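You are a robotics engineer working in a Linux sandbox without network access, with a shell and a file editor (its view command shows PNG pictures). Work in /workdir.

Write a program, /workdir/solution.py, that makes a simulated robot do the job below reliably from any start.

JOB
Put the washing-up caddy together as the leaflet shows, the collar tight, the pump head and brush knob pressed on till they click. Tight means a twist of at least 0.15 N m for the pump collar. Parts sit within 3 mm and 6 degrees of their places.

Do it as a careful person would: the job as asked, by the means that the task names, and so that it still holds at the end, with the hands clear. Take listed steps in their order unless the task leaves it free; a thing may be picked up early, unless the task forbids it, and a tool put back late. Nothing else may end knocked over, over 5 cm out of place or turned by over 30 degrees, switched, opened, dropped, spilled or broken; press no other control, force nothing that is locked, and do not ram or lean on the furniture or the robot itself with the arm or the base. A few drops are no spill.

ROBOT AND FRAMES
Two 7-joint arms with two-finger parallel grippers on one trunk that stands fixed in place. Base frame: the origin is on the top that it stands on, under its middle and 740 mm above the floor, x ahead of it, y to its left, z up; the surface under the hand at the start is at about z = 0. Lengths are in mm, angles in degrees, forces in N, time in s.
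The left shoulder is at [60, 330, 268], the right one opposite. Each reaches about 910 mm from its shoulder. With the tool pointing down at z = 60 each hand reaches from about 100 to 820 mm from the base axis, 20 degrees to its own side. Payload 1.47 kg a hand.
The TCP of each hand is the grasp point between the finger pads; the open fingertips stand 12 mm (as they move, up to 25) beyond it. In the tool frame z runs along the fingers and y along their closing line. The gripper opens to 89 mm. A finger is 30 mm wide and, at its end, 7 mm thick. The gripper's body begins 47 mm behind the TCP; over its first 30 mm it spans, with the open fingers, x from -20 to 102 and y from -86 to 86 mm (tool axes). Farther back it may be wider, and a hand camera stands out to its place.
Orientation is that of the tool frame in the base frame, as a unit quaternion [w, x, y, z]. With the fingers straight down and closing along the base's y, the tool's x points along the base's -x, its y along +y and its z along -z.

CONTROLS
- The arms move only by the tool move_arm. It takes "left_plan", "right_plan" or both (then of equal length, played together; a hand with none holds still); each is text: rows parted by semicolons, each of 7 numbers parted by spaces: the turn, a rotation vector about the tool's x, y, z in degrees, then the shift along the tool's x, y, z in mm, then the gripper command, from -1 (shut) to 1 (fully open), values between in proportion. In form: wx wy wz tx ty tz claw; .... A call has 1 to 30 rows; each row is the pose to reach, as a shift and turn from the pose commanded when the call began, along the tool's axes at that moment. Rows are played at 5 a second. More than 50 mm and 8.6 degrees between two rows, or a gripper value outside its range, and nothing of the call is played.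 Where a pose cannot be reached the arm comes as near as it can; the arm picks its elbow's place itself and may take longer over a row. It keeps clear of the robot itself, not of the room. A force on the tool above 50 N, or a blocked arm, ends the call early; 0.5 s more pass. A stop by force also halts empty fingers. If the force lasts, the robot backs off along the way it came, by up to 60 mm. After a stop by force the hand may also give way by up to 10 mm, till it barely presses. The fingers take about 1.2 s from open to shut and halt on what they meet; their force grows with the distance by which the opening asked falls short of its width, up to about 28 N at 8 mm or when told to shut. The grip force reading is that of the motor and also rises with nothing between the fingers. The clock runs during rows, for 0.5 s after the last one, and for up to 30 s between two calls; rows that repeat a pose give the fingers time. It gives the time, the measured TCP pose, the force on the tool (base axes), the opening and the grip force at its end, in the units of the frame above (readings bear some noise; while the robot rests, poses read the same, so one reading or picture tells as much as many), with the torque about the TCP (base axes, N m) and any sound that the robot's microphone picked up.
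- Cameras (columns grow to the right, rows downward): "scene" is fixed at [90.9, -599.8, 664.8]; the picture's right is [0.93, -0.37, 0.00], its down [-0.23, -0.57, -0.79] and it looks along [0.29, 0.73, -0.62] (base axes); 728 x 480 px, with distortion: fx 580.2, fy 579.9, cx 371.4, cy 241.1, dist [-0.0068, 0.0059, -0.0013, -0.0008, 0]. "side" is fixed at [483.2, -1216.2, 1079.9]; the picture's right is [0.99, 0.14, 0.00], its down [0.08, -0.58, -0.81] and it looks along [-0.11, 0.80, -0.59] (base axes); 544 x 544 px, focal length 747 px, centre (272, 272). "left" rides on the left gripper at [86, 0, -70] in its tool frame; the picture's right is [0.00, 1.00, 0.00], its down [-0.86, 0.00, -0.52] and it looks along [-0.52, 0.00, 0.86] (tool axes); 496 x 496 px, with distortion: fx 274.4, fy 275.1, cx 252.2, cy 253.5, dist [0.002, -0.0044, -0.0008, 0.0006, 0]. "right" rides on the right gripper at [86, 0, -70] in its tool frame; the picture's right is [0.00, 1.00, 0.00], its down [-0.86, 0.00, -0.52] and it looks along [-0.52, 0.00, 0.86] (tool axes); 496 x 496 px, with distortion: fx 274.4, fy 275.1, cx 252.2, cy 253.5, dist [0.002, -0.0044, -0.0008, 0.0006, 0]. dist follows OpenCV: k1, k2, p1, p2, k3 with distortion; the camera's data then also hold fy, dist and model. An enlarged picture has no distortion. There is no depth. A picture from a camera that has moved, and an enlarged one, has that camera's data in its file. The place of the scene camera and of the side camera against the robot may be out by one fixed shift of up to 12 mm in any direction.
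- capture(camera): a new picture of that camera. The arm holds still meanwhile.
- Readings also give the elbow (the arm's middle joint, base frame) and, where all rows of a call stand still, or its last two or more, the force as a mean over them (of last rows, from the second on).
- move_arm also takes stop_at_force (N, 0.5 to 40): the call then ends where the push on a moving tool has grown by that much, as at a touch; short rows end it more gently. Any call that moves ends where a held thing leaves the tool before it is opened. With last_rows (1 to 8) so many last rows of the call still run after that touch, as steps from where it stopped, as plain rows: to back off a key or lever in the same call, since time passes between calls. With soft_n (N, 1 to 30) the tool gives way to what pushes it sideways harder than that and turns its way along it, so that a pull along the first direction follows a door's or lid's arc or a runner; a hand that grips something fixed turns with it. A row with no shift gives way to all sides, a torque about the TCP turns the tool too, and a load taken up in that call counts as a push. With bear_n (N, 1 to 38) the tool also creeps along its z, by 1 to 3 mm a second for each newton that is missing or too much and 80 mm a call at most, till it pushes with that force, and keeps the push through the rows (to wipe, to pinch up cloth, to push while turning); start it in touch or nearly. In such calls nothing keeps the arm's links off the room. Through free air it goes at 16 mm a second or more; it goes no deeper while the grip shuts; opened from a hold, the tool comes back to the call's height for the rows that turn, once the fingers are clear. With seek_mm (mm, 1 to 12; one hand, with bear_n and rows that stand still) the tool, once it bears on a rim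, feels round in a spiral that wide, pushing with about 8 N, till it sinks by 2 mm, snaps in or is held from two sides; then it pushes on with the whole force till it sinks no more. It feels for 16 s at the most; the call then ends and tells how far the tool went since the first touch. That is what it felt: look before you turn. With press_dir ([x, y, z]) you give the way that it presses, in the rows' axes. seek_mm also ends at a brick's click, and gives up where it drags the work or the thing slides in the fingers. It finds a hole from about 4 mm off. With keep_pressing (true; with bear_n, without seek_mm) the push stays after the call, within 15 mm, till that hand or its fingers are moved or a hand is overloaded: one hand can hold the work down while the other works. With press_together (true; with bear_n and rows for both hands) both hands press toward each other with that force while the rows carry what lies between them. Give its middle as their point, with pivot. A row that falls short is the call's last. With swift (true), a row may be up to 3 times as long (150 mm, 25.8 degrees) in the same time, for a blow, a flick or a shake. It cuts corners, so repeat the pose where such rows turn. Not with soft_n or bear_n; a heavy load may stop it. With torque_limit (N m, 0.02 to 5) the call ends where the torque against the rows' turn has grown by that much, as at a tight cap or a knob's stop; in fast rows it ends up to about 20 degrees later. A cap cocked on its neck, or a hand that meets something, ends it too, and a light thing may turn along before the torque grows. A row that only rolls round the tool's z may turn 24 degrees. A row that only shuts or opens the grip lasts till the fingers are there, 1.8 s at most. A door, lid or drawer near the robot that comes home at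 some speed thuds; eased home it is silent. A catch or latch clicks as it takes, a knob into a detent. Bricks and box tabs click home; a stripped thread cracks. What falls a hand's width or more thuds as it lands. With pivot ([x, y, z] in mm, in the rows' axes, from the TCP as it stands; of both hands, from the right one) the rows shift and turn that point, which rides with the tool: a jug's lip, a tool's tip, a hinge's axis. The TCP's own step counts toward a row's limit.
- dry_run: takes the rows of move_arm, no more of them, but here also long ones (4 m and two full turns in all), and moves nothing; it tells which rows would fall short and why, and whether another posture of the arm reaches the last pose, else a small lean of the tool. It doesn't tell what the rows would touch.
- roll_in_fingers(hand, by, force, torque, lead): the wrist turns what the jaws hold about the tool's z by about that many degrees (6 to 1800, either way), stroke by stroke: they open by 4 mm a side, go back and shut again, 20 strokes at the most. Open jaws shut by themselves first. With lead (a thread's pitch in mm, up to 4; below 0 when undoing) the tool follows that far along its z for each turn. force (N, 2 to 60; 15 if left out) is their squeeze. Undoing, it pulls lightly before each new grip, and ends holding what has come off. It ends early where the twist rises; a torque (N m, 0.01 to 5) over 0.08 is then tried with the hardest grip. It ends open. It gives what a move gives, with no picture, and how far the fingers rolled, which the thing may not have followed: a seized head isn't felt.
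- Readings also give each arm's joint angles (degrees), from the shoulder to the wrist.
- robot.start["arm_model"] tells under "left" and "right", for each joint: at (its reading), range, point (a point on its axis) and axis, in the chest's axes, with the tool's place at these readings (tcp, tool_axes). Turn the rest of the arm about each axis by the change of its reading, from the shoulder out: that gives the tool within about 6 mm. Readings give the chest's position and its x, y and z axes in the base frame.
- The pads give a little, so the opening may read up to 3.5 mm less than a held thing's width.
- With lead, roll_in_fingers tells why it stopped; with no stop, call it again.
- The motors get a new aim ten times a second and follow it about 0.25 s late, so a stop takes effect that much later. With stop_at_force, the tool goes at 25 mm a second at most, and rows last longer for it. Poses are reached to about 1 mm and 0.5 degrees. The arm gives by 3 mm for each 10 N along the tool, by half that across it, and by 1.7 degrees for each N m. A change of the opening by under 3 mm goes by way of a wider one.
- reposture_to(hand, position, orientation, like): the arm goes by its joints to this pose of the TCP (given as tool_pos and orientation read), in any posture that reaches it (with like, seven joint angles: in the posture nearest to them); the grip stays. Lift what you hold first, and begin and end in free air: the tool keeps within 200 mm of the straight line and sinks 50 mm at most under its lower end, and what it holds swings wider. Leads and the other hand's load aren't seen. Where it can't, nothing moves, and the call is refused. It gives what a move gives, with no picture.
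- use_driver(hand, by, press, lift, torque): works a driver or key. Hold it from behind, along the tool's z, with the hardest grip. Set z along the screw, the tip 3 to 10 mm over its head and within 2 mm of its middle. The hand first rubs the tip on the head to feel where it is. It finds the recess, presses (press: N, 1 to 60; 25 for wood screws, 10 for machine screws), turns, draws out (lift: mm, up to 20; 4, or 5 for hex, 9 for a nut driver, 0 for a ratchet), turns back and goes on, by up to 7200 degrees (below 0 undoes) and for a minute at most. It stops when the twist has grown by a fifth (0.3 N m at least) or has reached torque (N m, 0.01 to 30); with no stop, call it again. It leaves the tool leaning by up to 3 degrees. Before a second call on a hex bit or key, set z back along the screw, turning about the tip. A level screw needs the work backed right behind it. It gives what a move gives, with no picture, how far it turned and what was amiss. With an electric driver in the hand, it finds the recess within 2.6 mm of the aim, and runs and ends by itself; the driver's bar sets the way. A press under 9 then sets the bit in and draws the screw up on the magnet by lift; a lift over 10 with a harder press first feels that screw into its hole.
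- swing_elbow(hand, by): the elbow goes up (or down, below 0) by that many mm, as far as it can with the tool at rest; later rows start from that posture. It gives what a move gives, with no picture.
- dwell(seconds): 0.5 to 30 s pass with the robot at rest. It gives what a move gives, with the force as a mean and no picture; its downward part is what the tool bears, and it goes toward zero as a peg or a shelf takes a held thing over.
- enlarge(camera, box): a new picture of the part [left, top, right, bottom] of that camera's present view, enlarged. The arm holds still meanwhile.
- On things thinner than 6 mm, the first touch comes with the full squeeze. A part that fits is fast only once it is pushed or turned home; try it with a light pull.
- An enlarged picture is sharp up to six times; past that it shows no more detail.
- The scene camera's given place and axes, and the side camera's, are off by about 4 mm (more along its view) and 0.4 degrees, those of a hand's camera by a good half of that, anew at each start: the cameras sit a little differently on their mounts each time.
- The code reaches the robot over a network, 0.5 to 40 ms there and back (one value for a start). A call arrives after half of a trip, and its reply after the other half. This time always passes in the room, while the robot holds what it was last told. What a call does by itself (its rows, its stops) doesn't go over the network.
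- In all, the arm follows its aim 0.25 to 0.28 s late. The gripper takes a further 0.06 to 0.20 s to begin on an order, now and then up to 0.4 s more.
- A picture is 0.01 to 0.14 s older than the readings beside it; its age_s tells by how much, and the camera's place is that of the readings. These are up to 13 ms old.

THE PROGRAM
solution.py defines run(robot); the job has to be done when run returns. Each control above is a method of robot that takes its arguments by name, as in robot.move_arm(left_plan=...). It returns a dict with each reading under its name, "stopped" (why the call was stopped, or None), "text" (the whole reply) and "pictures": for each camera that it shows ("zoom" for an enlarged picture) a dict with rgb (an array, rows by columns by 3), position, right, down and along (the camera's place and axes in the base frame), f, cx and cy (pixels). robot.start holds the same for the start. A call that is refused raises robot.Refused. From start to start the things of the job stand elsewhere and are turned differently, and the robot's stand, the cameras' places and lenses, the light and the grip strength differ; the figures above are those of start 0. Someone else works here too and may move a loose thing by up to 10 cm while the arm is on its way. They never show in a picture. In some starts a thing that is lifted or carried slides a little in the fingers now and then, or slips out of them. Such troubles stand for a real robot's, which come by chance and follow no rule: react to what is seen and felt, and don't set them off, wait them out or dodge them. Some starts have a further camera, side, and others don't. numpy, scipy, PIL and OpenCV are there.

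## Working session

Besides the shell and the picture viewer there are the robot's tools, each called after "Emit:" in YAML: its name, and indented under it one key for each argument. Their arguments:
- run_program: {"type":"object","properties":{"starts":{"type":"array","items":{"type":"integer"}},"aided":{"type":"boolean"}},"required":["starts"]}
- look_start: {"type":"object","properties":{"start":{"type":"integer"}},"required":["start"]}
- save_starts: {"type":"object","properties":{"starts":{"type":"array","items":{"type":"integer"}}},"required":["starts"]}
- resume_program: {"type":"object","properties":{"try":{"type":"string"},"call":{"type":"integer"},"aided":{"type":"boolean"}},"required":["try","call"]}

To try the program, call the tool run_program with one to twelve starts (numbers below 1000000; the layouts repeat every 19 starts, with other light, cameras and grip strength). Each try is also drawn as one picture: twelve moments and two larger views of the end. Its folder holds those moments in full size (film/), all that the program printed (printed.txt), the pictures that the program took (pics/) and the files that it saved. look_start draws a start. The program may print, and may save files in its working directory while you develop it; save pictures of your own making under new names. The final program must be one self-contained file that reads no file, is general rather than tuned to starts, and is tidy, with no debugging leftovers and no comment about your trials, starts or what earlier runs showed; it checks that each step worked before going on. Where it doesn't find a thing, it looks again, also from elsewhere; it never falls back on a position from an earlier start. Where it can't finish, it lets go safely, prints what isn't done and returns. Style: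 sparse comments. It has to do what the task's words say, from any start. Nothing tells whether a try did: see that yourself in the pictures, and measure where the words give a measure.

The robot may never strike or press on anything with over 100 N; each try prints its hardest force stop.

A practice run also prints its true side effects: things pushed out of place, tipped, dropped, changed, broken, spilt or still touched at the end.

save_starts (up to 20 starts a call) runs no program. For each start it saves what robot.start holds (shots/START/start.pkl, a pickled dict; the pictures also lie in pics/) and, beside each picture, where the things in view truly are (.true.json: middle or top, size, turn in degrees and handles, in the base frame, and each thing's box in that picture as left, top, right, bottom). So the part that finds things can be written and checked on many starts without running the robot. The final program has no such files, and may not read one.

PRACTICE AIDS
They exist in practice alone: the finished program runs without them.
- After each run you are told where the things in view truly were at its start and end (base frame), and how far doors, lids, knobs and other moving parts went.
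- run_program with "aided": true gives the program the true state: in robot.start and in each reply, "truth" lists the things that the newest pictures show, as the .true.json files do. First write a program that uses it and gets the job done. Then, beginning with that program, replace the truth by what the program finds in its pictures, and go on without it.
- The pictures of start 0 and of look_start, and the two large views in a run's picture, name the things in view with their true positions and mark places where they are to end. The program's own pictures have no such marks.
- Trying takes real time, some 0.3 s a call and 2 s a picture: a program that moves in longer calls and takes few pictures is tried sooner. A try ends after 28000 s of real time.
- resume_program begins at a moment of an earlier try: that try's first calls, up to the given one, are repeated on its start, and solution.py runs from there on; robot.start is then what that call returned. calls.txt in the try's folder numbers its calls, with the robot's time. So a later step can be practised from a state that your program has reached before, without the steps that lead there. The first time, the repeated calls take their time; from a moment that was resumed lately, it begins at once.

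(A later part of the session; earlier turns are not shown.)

Emit:
run_program:
  starts: [19,21,24,25,26,29,30,31,35,37]
  aided: true

```text
start 19: the program ran to its end; ended at 46 s after 32 calls; force stops 0; side effects: none; picture: runs/016_start19/film.png
truly, at the start (base frame, mm): caddy base middle [212.0, 70.0, 18.0], turned 131.0 degrees; square soap bottle middle [464.0, 155.0, 48.0], turned 136.0 degrees; soap pump middle [410.0, 280.0, 74.0], turned -90.0 degrees; sponge grate middle [308.0, -220.0, 40.0], turned -84.0 degrees; brush head middle [386.0, -136.0, 44.0], turned -94.0 degrees; cloth rail middle [448.0, -180.0, 67.0], turned -4.0 degrees; pump collar middle [401.0, 416.0, 16.0], turned 165.0 degrees; pump head middle [285.0, 442.0, 12.0], turned -94.0 degrees; brush knob middle [390.0, -234.0, 43.0], turned 160.0 degrees; rail packing middle [369.0, -175.0, 12.0], turned -94.0 degrees; leaflet middle [615.0, 80.0, 133.0], turned -90.0 degrees; pump packing middle [355.0, 320.0, 24.0], turned -90.0 degrees; yellow baby t-shirt middle [423.0, -379.0, 23.0], its own corners (two of the hem, then the upper outer ends) [[479.0, -428.0, 35.0], [327.0, -430.0, 2.0], [409.0, -284.0, 1.0], [498.0, -411.0, 27.0]], the middle of its top edge [490.0, -425.0, 2.0], 25% lying open
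truly, at the end (base frame, mm): caddy base middle [212.0, 70.0, 18.0], turned 131.0 degrees; square soap bottle middle [464.0, 155.0, 48.0], turned 136.0 degrees; soap pump middle [410.0, 280.0, 74.0], turned -90.0 degrees; sponge grate middle [308.0, -220.0, 40.0], turned -84.0 degrees; brush head middle [386.0, -136.0, 44.0], turned -94.0 degrees; cloth rail middle [448.0, -180.0, 67.0], turned -4.0 degrees; pump collar middle [401.0, 416.0, 16.0], turned 165.0 degrees; pump head middle [285.0, 442.0, 12.0], turned -94.0 degrees; brush knob middle [390.0, -234.0, 43.0], turned 160.0 degrees; red baby t-shirt middle [423.0, 567.0, 20.0], its own corners (two of the hem, then the upper outer ends) [[379.0, 588.0, 1.0], [411.0, 584.0, 2.0], [361.0, 597.0, 3.0], [453.0, 513.0, 1.0]], the middle of its top edge [430.0, 636.0, 2.0], 28% lying open; yellow baby t-shirt middle [423.0, -379.0, 23.0], its own corners (two of the hem, then the upper outer ends) [[479.0, -428.0, 35.0], [327.0, -430.0, 2.0], [409.0, -284.0, 1.0], [498.0, -411.0, 27.0]], the middle of its top edge [490.0, -425.0, 2.0], 25% lying open; pump packing middle [355.0, 320.0, 24.0], turned -90.0 degrees

start 21: the program ran to its end; ended at 45 s after 32 calls; force stops 0; side effects: none; picture: runs/016_start21/film.png
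truly, at the start (base frame, mm): caddy base middle [330.0, -13.0, 18.0], turned -87.0 degrees; square soap bottle middle [152.0, 173.0, 48.0], turned 6.0 degrees; soap pump middle [369.0, 189.0, 74.0], turned -92.0 degrees; sponge grate middle [257.0, -280.0, 40.0], turned 21.0 degrees; brush head middle [354.0, -205.0, 44.0], turned 54.0 degrees; cloth rail middle [408.0, -259.0, 67.0], turned 2.0 degrees; pump collar middle [307.0, 365.0, 9.0], turned -15.0 degrees; pump head middle [217.0, -72.0, 12.0], turned 134.0 degrees; brush knob middle [345.0, -302.0, 43.0], turned -88.0 degrees; leaflet middle [558.0, 56.0, 133.0], turned -87.0 degrees; pump packing middle [316.0, 232.0, 24.0], turned -92.0 degrees; rail packing middle [328.0, -263.0, 12.0], turned -88.0 degrees; red baby t-shirt middle [373.0, 467.0, 20.0], its own corners (two of the hem, then the upper outer ends) [[329.0, 488.0, 1.0], [361.0, 484.0, 2.0], [311.0, 497.0, 3.0], [404.0, 413.0, 1.0]], the middle of its top edge [380.0, 536.0, 2.0], 28% lying open
truly, at the end (base frame, mm): caddy base middle [330.0, -13.0, 18.0], turned -87.0 degrees; square soap bottle middle [152.0, 173.0, 48.0], turned 6.0 degrees; soap pump middle [369.0, 189.0, 74.0], turned -92.0 degrees; sponge grate middle [257.0, -280.0, 40.0], turned 21.0 degrees; brush head middle [354.0, -205.0, 44.0], turned 54.0 degrees; cloth rail middle [408.0, -259.0, 67.0], turned 2.0 degrees; pump collar middle [307.0, 365.0, 9.0], turned -15.0 degrees; pump head middle [217.0, -72.0, 12.0], turned 134.0 degrees; brush knob middle [345.0, -302.0, 43.0], turned -88.0 degrees; yellow baby t-shirt middle [373.0, -479.0, 23.0], its own corners (two of the hem, then the upper outer ends) [[429.0, -528.0, 35.0], [277.0, -530.0, 2.0],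 [359.0, -384.0, 1.0], [448.0, -511.0, 27.0]], the middle of its top edge [440.0, -525.0, 2.0], 25% lying open; red baby t-shirt middle [373.0, 467.0, 20.0], its own corners (two of the hem, then the upper outer ends) [[329.0, 488.0, 1.0], [361.0, 484.0, 2.0], [311.0, 497.0, 3.0], [404.0, 413.0, 1.0]], the middle of its top edge [380.0, 536.0, 2.0], 28% lying open; rail packing middle [328.0, -263.0, 12.0], turned -88.0 degrees

start 24: the program ran to its end; ended at 45 s after 32 calls; force stops 0; side effects: none; picture: runs/016_start24/film.png
truly, at the start (base frame, mm): caddy base middle [301.0, -26.0, 18.0], turned 120.0 degrees; square soap bottle middle [352.0, 273.0, 62.0], turned 58.0 degrees; soap pump middle [411.0, 180.0, 74.0], turned -90.0 degrees; sponge grate middle [281.0, -255.0, 40.0], turned -91.0 degrees; brush head middle [361.0, -216.0, 44.0], turned -91.0 degrees; cloth rail middle [426.0, -257.0, 67.0], turned -1.0 degrees; pump collar middle [275.0, 348.0, 9.0], turned -135.0 degrees; pump head middle [334.0, 137.0, 26.0], turned 0.0 degrees; brush knob middle [360.0, -296.0, 43.0], turned -91.0 degrees; rail packing middle [346.0, -256.0, 12.0], turned -91.0 degrees; pump packing middle [355.0, 220.0, 24.0], turned -90.0 degrees; leaflet middle [591.0, -8.0, 133.0], turned -87.0 degrees
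truly, at the end (base frame, mm): caddy base middle [301.0, -26.0, 18.0], turned 120.0 degrees; square soap bottle middle [352.0, 273.0, 62.0], turned 58.0 degrees; soap pump middle [411.0, 180.0, 74.0], turned -90.0 degrees; sponge grate middle [281.0, -255.0, 40.0], turned -91.0 degrees; brush head middle [361.0, -216.0, 44.0], turned -91.0 degrees; cloth rail middle [426.0, -257.0, 67.0], turned -1.0 degrees; pump collar middle [275.0, 348.0, 9.0], turned -135.0 degrees; pump head middle [334.0, 137.0, 26.0], turned 0.0 degrees; brush knob middle [360.0, -296.0, 43.0], turned -91.0 degrees; yellow baby t-shirt middle [423.0, -480.0, 23.0], its own corners (two of the hem, then the upper outer ends) [[479.0, -528.0, 35.0], [327.0, -530.0, 2.0], [409.0, -384.0, 1.0], [498.0, -511.0, 27.0]], the middle of its top edge [489.0, -525.0, 2.0], 25% lying open; red baby t-shirt middle [423.0, 467.0, 20.0], its own corners (two of the hem, then the upper outer ends) [[379.0, 488.0, 1.0], [411.0, 484.0, 2.0], [361.0, 497.0, 3.0], [454.0, 413.0, 1.0]], the middle of its top edge [431.0, 536.0, 2.0], 28% lying open; rail packing middle [346.0, -256.0, 12.0], turned -91.0 degrees

start 25: the program ran to its end; ended at 45 s after 32 calls; force stops 0; side effects: none; picture: runs/016_start25/film.png
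truly, at the start (base frame, mm): caddy base middle [361.0, 84.0, 18.0], turned 94.0 degrees; square soap bottle middle [149.0, 424.0, 53.0], turned -67.0 degrees; soap pump middle [336.0, 289.0, 74.0], turned -98.0 degrees; sponge grate middle [197.0, -95.0, 40.0], turned -177.0 degrees; brush head middle [286.0, -120.0, 44.0], turned -21.0 degrees; cloth rail middle [355.0, -146.0, 67.0], turned 2.0 degrees; pump collar middle [183.0, 204.0, 9.0], turned 160.0 degrees; pump head middle [388.0, 249.0, 12.0], turned -167.0 degrees; brush knob middle [322.0, -204.0, 43.0], turned -77.0 degrees; leaflet middle [557.0, 65.0, 133.0], turned -90.0 degrees; rail packing middle [275.0, -150.0, 12.0], turned -88.0 degrees; pump packing middle [287.0, 336.0, 24.0], turned -98.0 degrees; yellow baby t-shirt middle [373.0, -379.0, 23.0], its own corners (two of the hem, then the upper outer ends) [[429.0, -428.0, 35.0], [277.0, -430.0, 2.0], [359.0, -284.0, 1.0], [448.0, -411.0, 27.0]], the middle of its top edge [440.0, -425.0, 2.0], 25% lying open
truly, at the end (base frame, mm): caddy base middle [361.0, 84.0, 18.0], turned 94.0 degrees; square soap bottle middle [149.0, 424.0, 53.0], turned -67.0 degrees; soap pump middle [336.0, 289.0, 74.0], turned -98.0 degrees; sponge grate middle [197.0, -95.0, 40.0], turned -177.0 degrees; brush head middle [286.0, -120.0, 44.0], turned -21.0 degrees; cloth rail middle [355.0, -146.0, 67.0], turned 2.0 degrees; pump collar middle [183.0, 204.0, 9.0], turned 160.0 degrees; pump head middle [388.0, 249.0, 12.0], turned -167.0 degrees; brush knob middle [322.0, -204.0, 43.0], turned -77.0 degrees; red baby t-shirt middle [373.0, 567.0, 20.0], its own corners (two of the hem, then the upper outer ends) [[329.0, 588.0, 1.0], [361.0, 584.0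, 2.0], [311.0, 597.0, 3.0], [403.0, 513.0, 1.0]], the middle of its top edge [380.0, 636.0, 2.0], 28% lying open; yellow baby t-shirt middle [373.0, -379.0, 23.0], its own corners (two of the hem, then the upper outer ends) [[429.0, -428.0, 35.0], [277.0, -430.0, 2.0], [359.0, -284.0, 1.0], [448.0, -411.0, 27.0]], the middle of its top edge [440.0, -425.0, 2.0], 25% lying open; pump packing middle [287.0, 336.0, 24.0], turned -98.0 degrees

start 26: the program ran to its end; ended at 45 s after 32 calls; force stops 0; side effects: none; picture: runs/016_start26/film.png
truly, at the start (base frame, mm): caddy base middle [354.0, 26.0, 18.0], turned -106.0 degrees; square soap bottle middle [517.0, 332.0, 53.0], turned -41.0 degrees; soap pump middle [428.0, 233.0, 74.0], turned -86.0 degrees; sponge grate middle [243.0, -219.0, 40.0], turned -86.0 degrees; brush head middle [320.0, -173.0, 44.0], turned -86.0 degrees; cloth rail middle [388.0, -208.0, 67.0], turned 4.0 degrees; pump collar middle [361.0, 277.0, 23.0], turned -165.0 degrees; pump head middle [219.0, 334.0, 12.0], turned -177.0 degrees; brush knob middle [339.0, -237.0, 43.0], turned 39.0 degrees; pump packing middle [370.0, 269.0, 24.0], turned -86.0 degrees; rail packing middle [308.0, -214.0, 12.0], turned -86.0 degrees; leaflet middle [593.0, -79.0, 133.0], turned -90.0 degrees; red baby t-shirt middle [423.0, 517.0, 20.0], its own corners (two of the hem, then the upper outer ends) [[379.0, 538.0, 1.0], [411.0, 534.0, 2.0], [361.0, 547.0, 3.0], [453.0, 463.0, 1.0]], the middle of its top edge [430.0, 586.0, 2.0], 28% lying open; yellow baby t-shirt middle [423.0, -429.0, 23.0], its own corners (two of the hem, then the upper outer ends) [[479.0, -478.0, 35.0], [327.0, -480.0, 2.0], [409.0,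 -334.0, 1.0], [498.0, -461.0, 27.0]], the middle of its top edge [490.0, -475.0, 2.0], 25% lying open
truly, at the end (base frame, mm): caddy base middle [354.0, 26.0, 18.0], turned -106.0 degrees; square soap bottle middle [517.0, 332.0, 53.0], turned -41.0 degrees; soap pump middle [428.0, 233.0, 74.0], turned -86.0 degrees; sponge grate middle [243.0, -219.0, 40.0], turned -86.0 degrees; brush head middle [320.0, -173.0, 44.0], turned -86.0 degrees; cloth rail middle [388.0, -208.0, 67.0], turned 4.0 degrees; pump collar middle [361.0, 277.0, 23.0], turned -165.0 degrees; pump head middle [219.0, 334.0, 12.0], turned -177.0 degrees; brush knob middle [339.0, -237.0, 43.0], turned 39.0 degrees; red baby t-shirt middle [423.0, 517.0, 20.0], its own corners (two of the hem, then the upper outer ends) [[379.0, 538.0, 1.0], [411.0, 534.0, 2.0], [361.0, 547.0, 3.0], [453.0, 463.0, 1.0]], the middle of its top edge [430.0, 586.0, 2.0], 28% lying open; yellow baby t-shirt middle [423.0, -429.0, 23.0], its own corners (two of the hem, then the upper outer ends) [[479.0, -478.0, 35.0], [327.0, -480.0, 2.0], [409.0, -334.0, 1.0], [498.0, -461.0, 27.0]], the middle of its top edge [490.0, -475.0, 2.0], 25% lying open; pump packing middle [370.0, 269.0, 24.0], turned -86.0 degrees

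start 29: the program ran to its end; ended at 41 s after 30 calls; force stops 0; side effects: none; picture: runs/016_start29/film.png
truly, at the start (base frame, mm): caddy base middle [232.0, 126.0, 18.0], turned 177.0 degrees; square soap bottle middle [532.0, 473.0, 26.0], turned 29.0 degrees; soap pump middle [402.0, 325.0, 74.0], turned -85.0 degrees; sponge grate middle [253.0, -148.0, 40.0], turned 92.0 degrees; brush head middle [336.0, -80.0, 44.0], turned -86.0 degrees; cloth rail middle [404.0, -116.0, 67.0], turned 4.0 degrees; pump collar middle [338.0, 308.0, 23.0], turned -177.0 degrees; pump head middle [390.0, 440.0, 26.0], turned 82.0 degrees; brush knob middle [342.0, -160.0, 43.0], turned -86.0 degrees; leaflet middle [584.0, 155.0, 133.0], turned -91.0 degrees; pump packing middle [344.0, 360.0, 24.0], turned -85.0 degrees; rail packing middle [324.0, -121.0, 12.0], turned -86.0 degrees; red baby t-shirt middle [423.0, 617.0, 20.0], its own corners (two of the hem, then the upper outer ends) [[379.0, 638.0, 1.0], [411.0, 634.0, 2.0], [361.0, 647.0, 3.0], [454.0, 563.0, 1.0]], the middle of its top edge [431.0, 686.0, 2.0], 28% lying open; yellow baby t-shirt middle [423.0, -330.0, 23.0], its own corners (two of the hem, then the upper outer ends) [[479.0, -378.0, 35.0], [327.0, -380.0, 2.0], [409.0, -234.0, 1.0], [498.0, -361.0, 27.0]], the middle of its top edge [489.0, -375.0, 2.0], 25% lying open
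truly, at the end (base frame, mm): caddy base middle [232.0, 126.0, 18.0], turned 177.0 degrees; square soap bottle middle [532.0, 473.0, 26.0], turned 29.0 degrees; soap pump middle [402.0, 325.0, 74.0], turned -85.0 degrees; sponge grate middle [253.0, -148.0, 40.0], turned 92.0 degrees; brush head middle [336.0, -80.0, 44.0], turned -86.0 degrees; cloth rail middle [404.0, -116.0, 67.0], turned 4.0 degrees; pump collar middle [338.0, 308.0, 23.0], turned -177.0 degrees; pump head middle [390.0, 440.0, 26.0], turned 82.0 degrees; brush knob middle [342.0, -160.0, 43.0], turned -86.0 degrees; red baby t-shirt middle [423.0, 617.0, 20.0], its own corners (two of the hem, then the upper outer ends) [[379.0, 638.0, 1.0], [411.0, 634.0, 2.0], [361.0, 647.0, 3.0], [454.0, 563.0, 1.0]], the middle of its top edge [431.0, 686.0, 2.0], 28% lying open; pump packing middle [344.0, 360.0, 24.0], turned -85.0 degrees; yellow baby t-shirt middle [423.0, -330.0, 23.0], its own corners (two of the hem, then the upper outer ends) [[479.0, -378.0, 35.0], [327.0, -380.0, 2.0], [409.0, -234.0, 1.0], [498.0, -361.0, 27.0]], the middle of its top edge [489.0, -375.0, 2.0], 25% lying open

start 30: the program ran to its end; ended at 45 s after 32 calls; force stops 0; side effects: none; picture: runs/016_start30/film.png
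truly, at the start (base frame, mm): caddy base middle [236.0, -64.0, 18.0], turned -17.0 degrees; square soap bottle middle [306.0, 269.0, 62.0], turned 37.0 degrees; soap pump middle [385.0, 196.0, 74.0], turned -80.0 degrees; sponge grate middle [290.0, -266.0, 40.0], turned -86.0 degrees; brush head middle [367.0, -221.0, 44.0], turned -86.0 degrees; cloth rail middle [434.0, -256.0, 67.0], turned 4.0 degrees; pump collar middle [438.0, -4.0, 9.0], turned -179.0 degrees; pump head middle [363.0, 113.0, 9.0], turned -7.0 degrees; brush knob middle [372.0, -300.0, 43.0], turned -86.0 degrees; rail packing middle [355.0, -262.0, 12.0], turned -86.0 degrees; pump packing middle [324.0, 226.0, 24.0], turned -80.0 degrees; leaflet middle [610.0, -61.0, 133.0], turned -93.0 degrees; yellow baby t-shirt middle [423.0, -479.0, 23.0], its own corners (two of the hem, then the upper outer ends) [[479.0, -528.0, 35.0], [327.0, -530.0, 2.0], [409.0, -384.0, 1.0], [498.0, -511.0, 27.0]], the middle of its top edge [490.0, -525.0, 2.0], 25% lying open; red baby t-shirt middle [423.0, 467.0, 20.0], its own corners (two of the hem, then the upper outer ends) [[379.0, 488.0, 1.0], [411.0, 484.0, 2.0], [361.0, 497.0, 3.0], [454.0, 413.0, 1.0]], the middle of its top edge [430.0, 536.0, 2.0], 28% lying open
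truly, at the end (base frame, mm): caddy base middle [236.0, -64.0, 18.0], turned -17.0 degrees; square soap bottle middle [306.0, 269.0, 62.0], turned 37.0 degrees; soap pump middle [385.0, 196.0, 74.0], turned -80.0 degrees; sponge grate middle [290.0, -266.0, 40.0], turned -86.0 degrees; brush head middle [367.0, -221.0, 44.0], turned -86.0 degrees; cloth rail middle [434.0, -256.0, 67.0], turned 4.0 degrees; pump collar middle [438.0, -4.0, 9.0], turned -179.0 degrees; pump head middle [363.0, 113.0, 9.0], turned -7.0 degrees; brush knob middle [372.0, -300.0, 43.0], turned -86.0 degrees; yellow baby t-shirt middle [423.0, -479.0, 23.0], its own corners (two of the hem, then the upper outer ends) [[479.0, -528.0, 35.0], [327.0, -530.0, 2.0], [409.0, -384.0, 1.0], [498.0, -511.0, 27.0]], the middle of its top edge [490.0, -525.0, 2.0], 25% lying open; red baby t-shirt middle [423.0, 467.0, 20.0], its own corners (two of the hem, then the upper outer ends) [[379.0, 488.0, 1.0], [411.0, 484.0, 2.0], [361.0, 497.0, 3.0], [454.0, 413.0, 1.0]], the middle of its top edge [430.0, 536.0, 2.0], 28% lying open; rail packing middle [355.0, -262.0, 12.0], turned -86.0 degrees

start 31: the program ran to its end; ended at 41 s after 30 calls; force stops 0; side effects: none; picture: runs/016_start31/film.png
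truly, at the start (base frame, mm): caddy base middle [216.0, -76.0, 18.0], turned -45.0 degrees; square soap bottle middle [135.0, 243.0, 26.0], turned -60.0 degrees; soap pump middle [351.0, 133.0, 74.0], turned -92.0 degrees; sponge grate middle [231.0, -349.0, 40.0], turned 90.0 degrees; brush head middle [305.0, -276.0, 44.0], turned -88.0 degrees; cloth rail middle [371.0, -313.0, 67.0], turned 2.0 degrees; pump collar middle [230.0, 97.0, 23.0], turned -107.0 degrees; pump head middle [278.0, 305.0, 12.0], turned 97.0 degrees; brush knob middle [334.0, -358.0, 43.0], turned -76.0 degrees; leaflet middle [540.0, -129.0, 133.0], turned -93.0 degrees; rail packing middle [291.0, -316.0, 12.0], turned -88.0 degrees; yellow baby t-shirt middle [373.0, -529.0, 23.0], its own corners (two of the hem, then the upper outer ends) [[429.0, -578.0, 35.0], [277.0, -580.0, 2.0], [359.0, -434.0, 1.0], [448.0, -561.0, 27.0]], the middle of its top edge [440.0, -575.0, 2.0], 25% lying open; pump packing middle [297.0, 174.0, 24.0], turned -92.0 degrees
truly, at the end (base frame, mm): caddy base middle [216.0, -76.0, 18.0], turned -45.0 degrees; square soap bottle middle [135.0, 243.0, 26.0], turned -60.0 degrees; soap pump middle [351.0, 133.0, 74.0], turned -92.0 degrees; sponge grate middle [231.0, -349.0, 40.0], turned 90.0 degrees; brush head middle [305.0, -276.0, 44.0], turned -88.0 degrees; cloth rail middle [371.0, -313.0, 67.0], turned 2.0 degrees; pump collar middle [230.0, 97.0, 23.0], turned -107.0 degrees; pump head middle [278.0, 305.0, 12.0], turned 97.0 degrees; brush knob middle [334.0, -358.0, 43.0], turned -76.0 degrees; yellow baby t-shirt middle [373.0, -529.0, 23.0], its own corners (two of the hem, then the upper outer ends) [[429.0, -578.0, 35.0], [277.0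, -580.0, 2.0], [359.0, -434.0, 1.0], [448.0, -561.0, 27.0]], the middle of its top edge [440.0, -575.0, 2.0], 25% lying open; red baby t-shirt middle [373.0, 417.0, 20.0], its own corners (two of the hem, then the upper outer ends) [[329.0, 438.0, 1.0], [361.0, 434.0, 2.0], [311.0, 447.0, 3.0], [404.0, 363.0, 1.0]], the middle of its top edge [380.0, 486.0, 2.0], 28% lying open; rail packing middle [291.0, -316.0, 12.0], turned -88.0 degrees

start 35: the program ran to its end; ended at 46 s after 32 calls; force stops 0; side effects: none; picture: runs/016_start35/film.png
truly, at the start (base frame, mm): caddy base middle [347.0, 91.0, 18.0], turned 14.0 degrees; square soap bottle middle [156.0, 408.0, 26.0], turned -11.0 degrees; soap pump middle [410.0, 330.0, 74.0], turned -90.0 degrees; sponge grate middle [255.0, -102.0, 40.0], turned -96.0 degrees; brush head middle [339.0, -71.0, 44.0], turned -96.0 degrees; cloth rail middle [399.0, -117.0, 67.0], turned -6.0 degrees; pump collar middle [335.0, 247.0, 9.0], turned -74.0 degrees; pump head middle [336.0, 402.0, 26.0], turned -90.0 degrees; brush knob middle [334.0, -178.0, 43.0], turned 15.0 degrees; pump packing middle [355.0, 370.0, 24.0], turned -90.0 degrees; leaflet middle [596.0, 97.0, 133.0], turned -88.0 degrees; rail packing middle [319.0, -109.0, 12.0], turned -96.0 degrees; yellow baby t-shirt middle [423.0, -329.0, 23.0], its own corners (two of the hem, then the upper outer ends) [[479.0, -378.0, 35.0], [327.0, -380.0, 2.0], [409.0, -234.0, 1.0], [498.0, -361.0, 27.0]], the middle of its top edge [489.0, -375.0, 2.0], 25% lying open
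truly, at the end (base frame, mm): caddy base middle [347.0, 91.0, 18.0], turned 14.0 degrees; square soap bottle middle [156.0, 408.0, 26.0], turned -11.0 degrees; soap pump middle [410.0, 330.0, 74.0], turned -90.0 degrees; sponge grate middle [255.0, -102.0, 40.0], turned -96.0 degrees; brush head middle [339.0, -71.0, 44.0], turned -96.0 degrees; cloth rail middle [399.0, -117.0, 67.0], turned -6.0 degrees; pump collar middle [335.0, 247.0, 9.0], turned -74.0 degrees; pump head middle [336.0, 402.0, 26.0], turned -90.0 degrees; brush knob middle [334.0, -178.0, 43.0], turned 15.0 degrees; red baby t-shirt middle [423.0, 617.0, 20.0], its own corners (two of the hem, then the upper outer ends) [[379.0, 638.0, 1.0], [411.0, 634.0, 2.0], [361.0, 647.0, 3.0], [453.0, 563.0, 1.0]], the middle of its top edge [430.0, 686.0, 2.0], 28% lying open; pump packing middle [355.0, 370.0, 24.0], turned -90.0 degrees; yellow baby t-shirt middle [423.0, -329.0, 23.0], its own corners (two of the hem, then the upper outer ends) [[479.0, -378.0, 35.0], [327.0, -380.0, 2.0], [409.0, -234.0, 1.0], [498.0, -361.0, 27.0]], the middle of its top edge [489.0, -375.0, 2.0], 25% lying open

start 37: the program ran to its end; ended at 47 s after 33 calls; force stops 0; side effects: none; picture: runs/016_start37/film.png
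truly, at the start (base frame, mm): caddy base middle [212.0, 24.0, 18.0], turned 169.0 degrees; square soap bottle middle [150.0, 270.0, 48.0], turned -128.0 degrees; soap pump middle [361.0, 230.0, 74.0], turned -90.0 degrees; sponge grate middle [217.0, -231.0, 40.0], turned -91.0 degrees; brush head middle [296.0, -212.0, 44.0], turned 73.0 degrees; cloth rail middle [362.0, -235.0, 67.0], turned -1.0 degrees; pump collar middle [383.0, -1.0, 9.0], turned -157.0 degrees; pump head middle [265.0, 207.0, 26.0], turned -13.0 degrees; brush knob middle [296.0, -273.0, 43.0], turned -91.0 degrees; leaflet middle [535.0, 51.0, 133.0], turned -89.0 degrees; yellow baby t-shirt middle [373.0, -430.0, 23.0], its own corners (two of the hem, then the upper outer ends) [[429.0, -478.0, 35.0], [277.0, -480.0, 2.0], [359.0, -334.0, 1.0], [448.0, -461.0, 27.0]], the middle of its top edge [439.0, -475.0, 2.0], 25% lying open; pump packing middle [305.0, 270.0, 24.0], turned -90.0 degrees; rail packing middle [282.0, -233.0, 12.0], turned -91.0 degrees
truly, at the end (base frame, mm): caddy base middle [212.0, 24.0, 18.0], turned 169.0 degrees; square soap bottle middle [150.0, 270.0, 48.0], turned -128.0 degrees; soap pump middle [361.0, 230.0, 74.0], turned -90.0 degrees; sponge grate middle [217.0, -231.0, 40.0], turned -91.0 degrees; brush head middle [296.0, -212.0, 44.0], turned 73.0 degrees; cloth rail middle [362.0, -235.0, 67.0], turned -1.0 degrees; pump collar middle [383.0, -1.0, 9.0], turned -157.0 degrees; pump head middle [265.0, 207.0, 26.0], turned -13.0 degrees; brush knob middle [296.0, -273.0, 43.0], turned -91.0 degrees; red baby t-shirt middle [373.0, 517.0, 20.0], its own corners (two of the hem, then the upper outer ends) [[329.0, 538.0, 1.0], [361.0, 534.0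, 2.0], [311.0, 547.0, 3.0], [404.0, 463.0, 1.0]], the middle of its top edge [381.0, 586.0, 2.0], 28% lying open; yellow baby t-shirt middle [373.0, -430.0, 23.0], its own corners (two of the hem, then the upper outer ends) [[429.0, -478.0, 35.0], [277.0, -480.0, 2.0], [359.0, -334.0, 1.0], [448.0, -461.0, 27.0]], the middle of its top edge [439.0, -475.0, 2.0], 25% lying open; pump packing middle [305.0, 270.0, 24.0], turned -90.0 degrees
```

```bash
cd /workdir && ls && wc -l src/* dev/*.py
```

```text
dev
last.sh
mont.py
pics
runs
shots
solution.py
src
start0
v
   96 src/10_geom.py
   84 src/20_kin.py
  126 src/25_solid.py
  105 src/30_mesh.py
  207 src/60_arm.py
   39 dev/cal.py
   26 dev/e1.py
   23 dev/e2.py
   22 dev/e3.py
    4 dev/e4.py
   33 dev/e5.py
   31 dev/e6.py
   41 dev/fit0.py
   46 dev/lib0.py
   59 dev/lib1.py
   21 dev/lib2.py
   28 dev/meas.py
   15 dev/mont.py
   61 dev/shape.py
   17 dev/t2.py
   10 dev/t3.py
   52 dev/t4.py
   59 dev/t5.py
   29 dev/t6.py
    8 dev/t7.py
   11 dev/t8.py
   20 dev/t9.py
   22 dev/t_kin.py
   13 dev/truths.py
 1308 total
```

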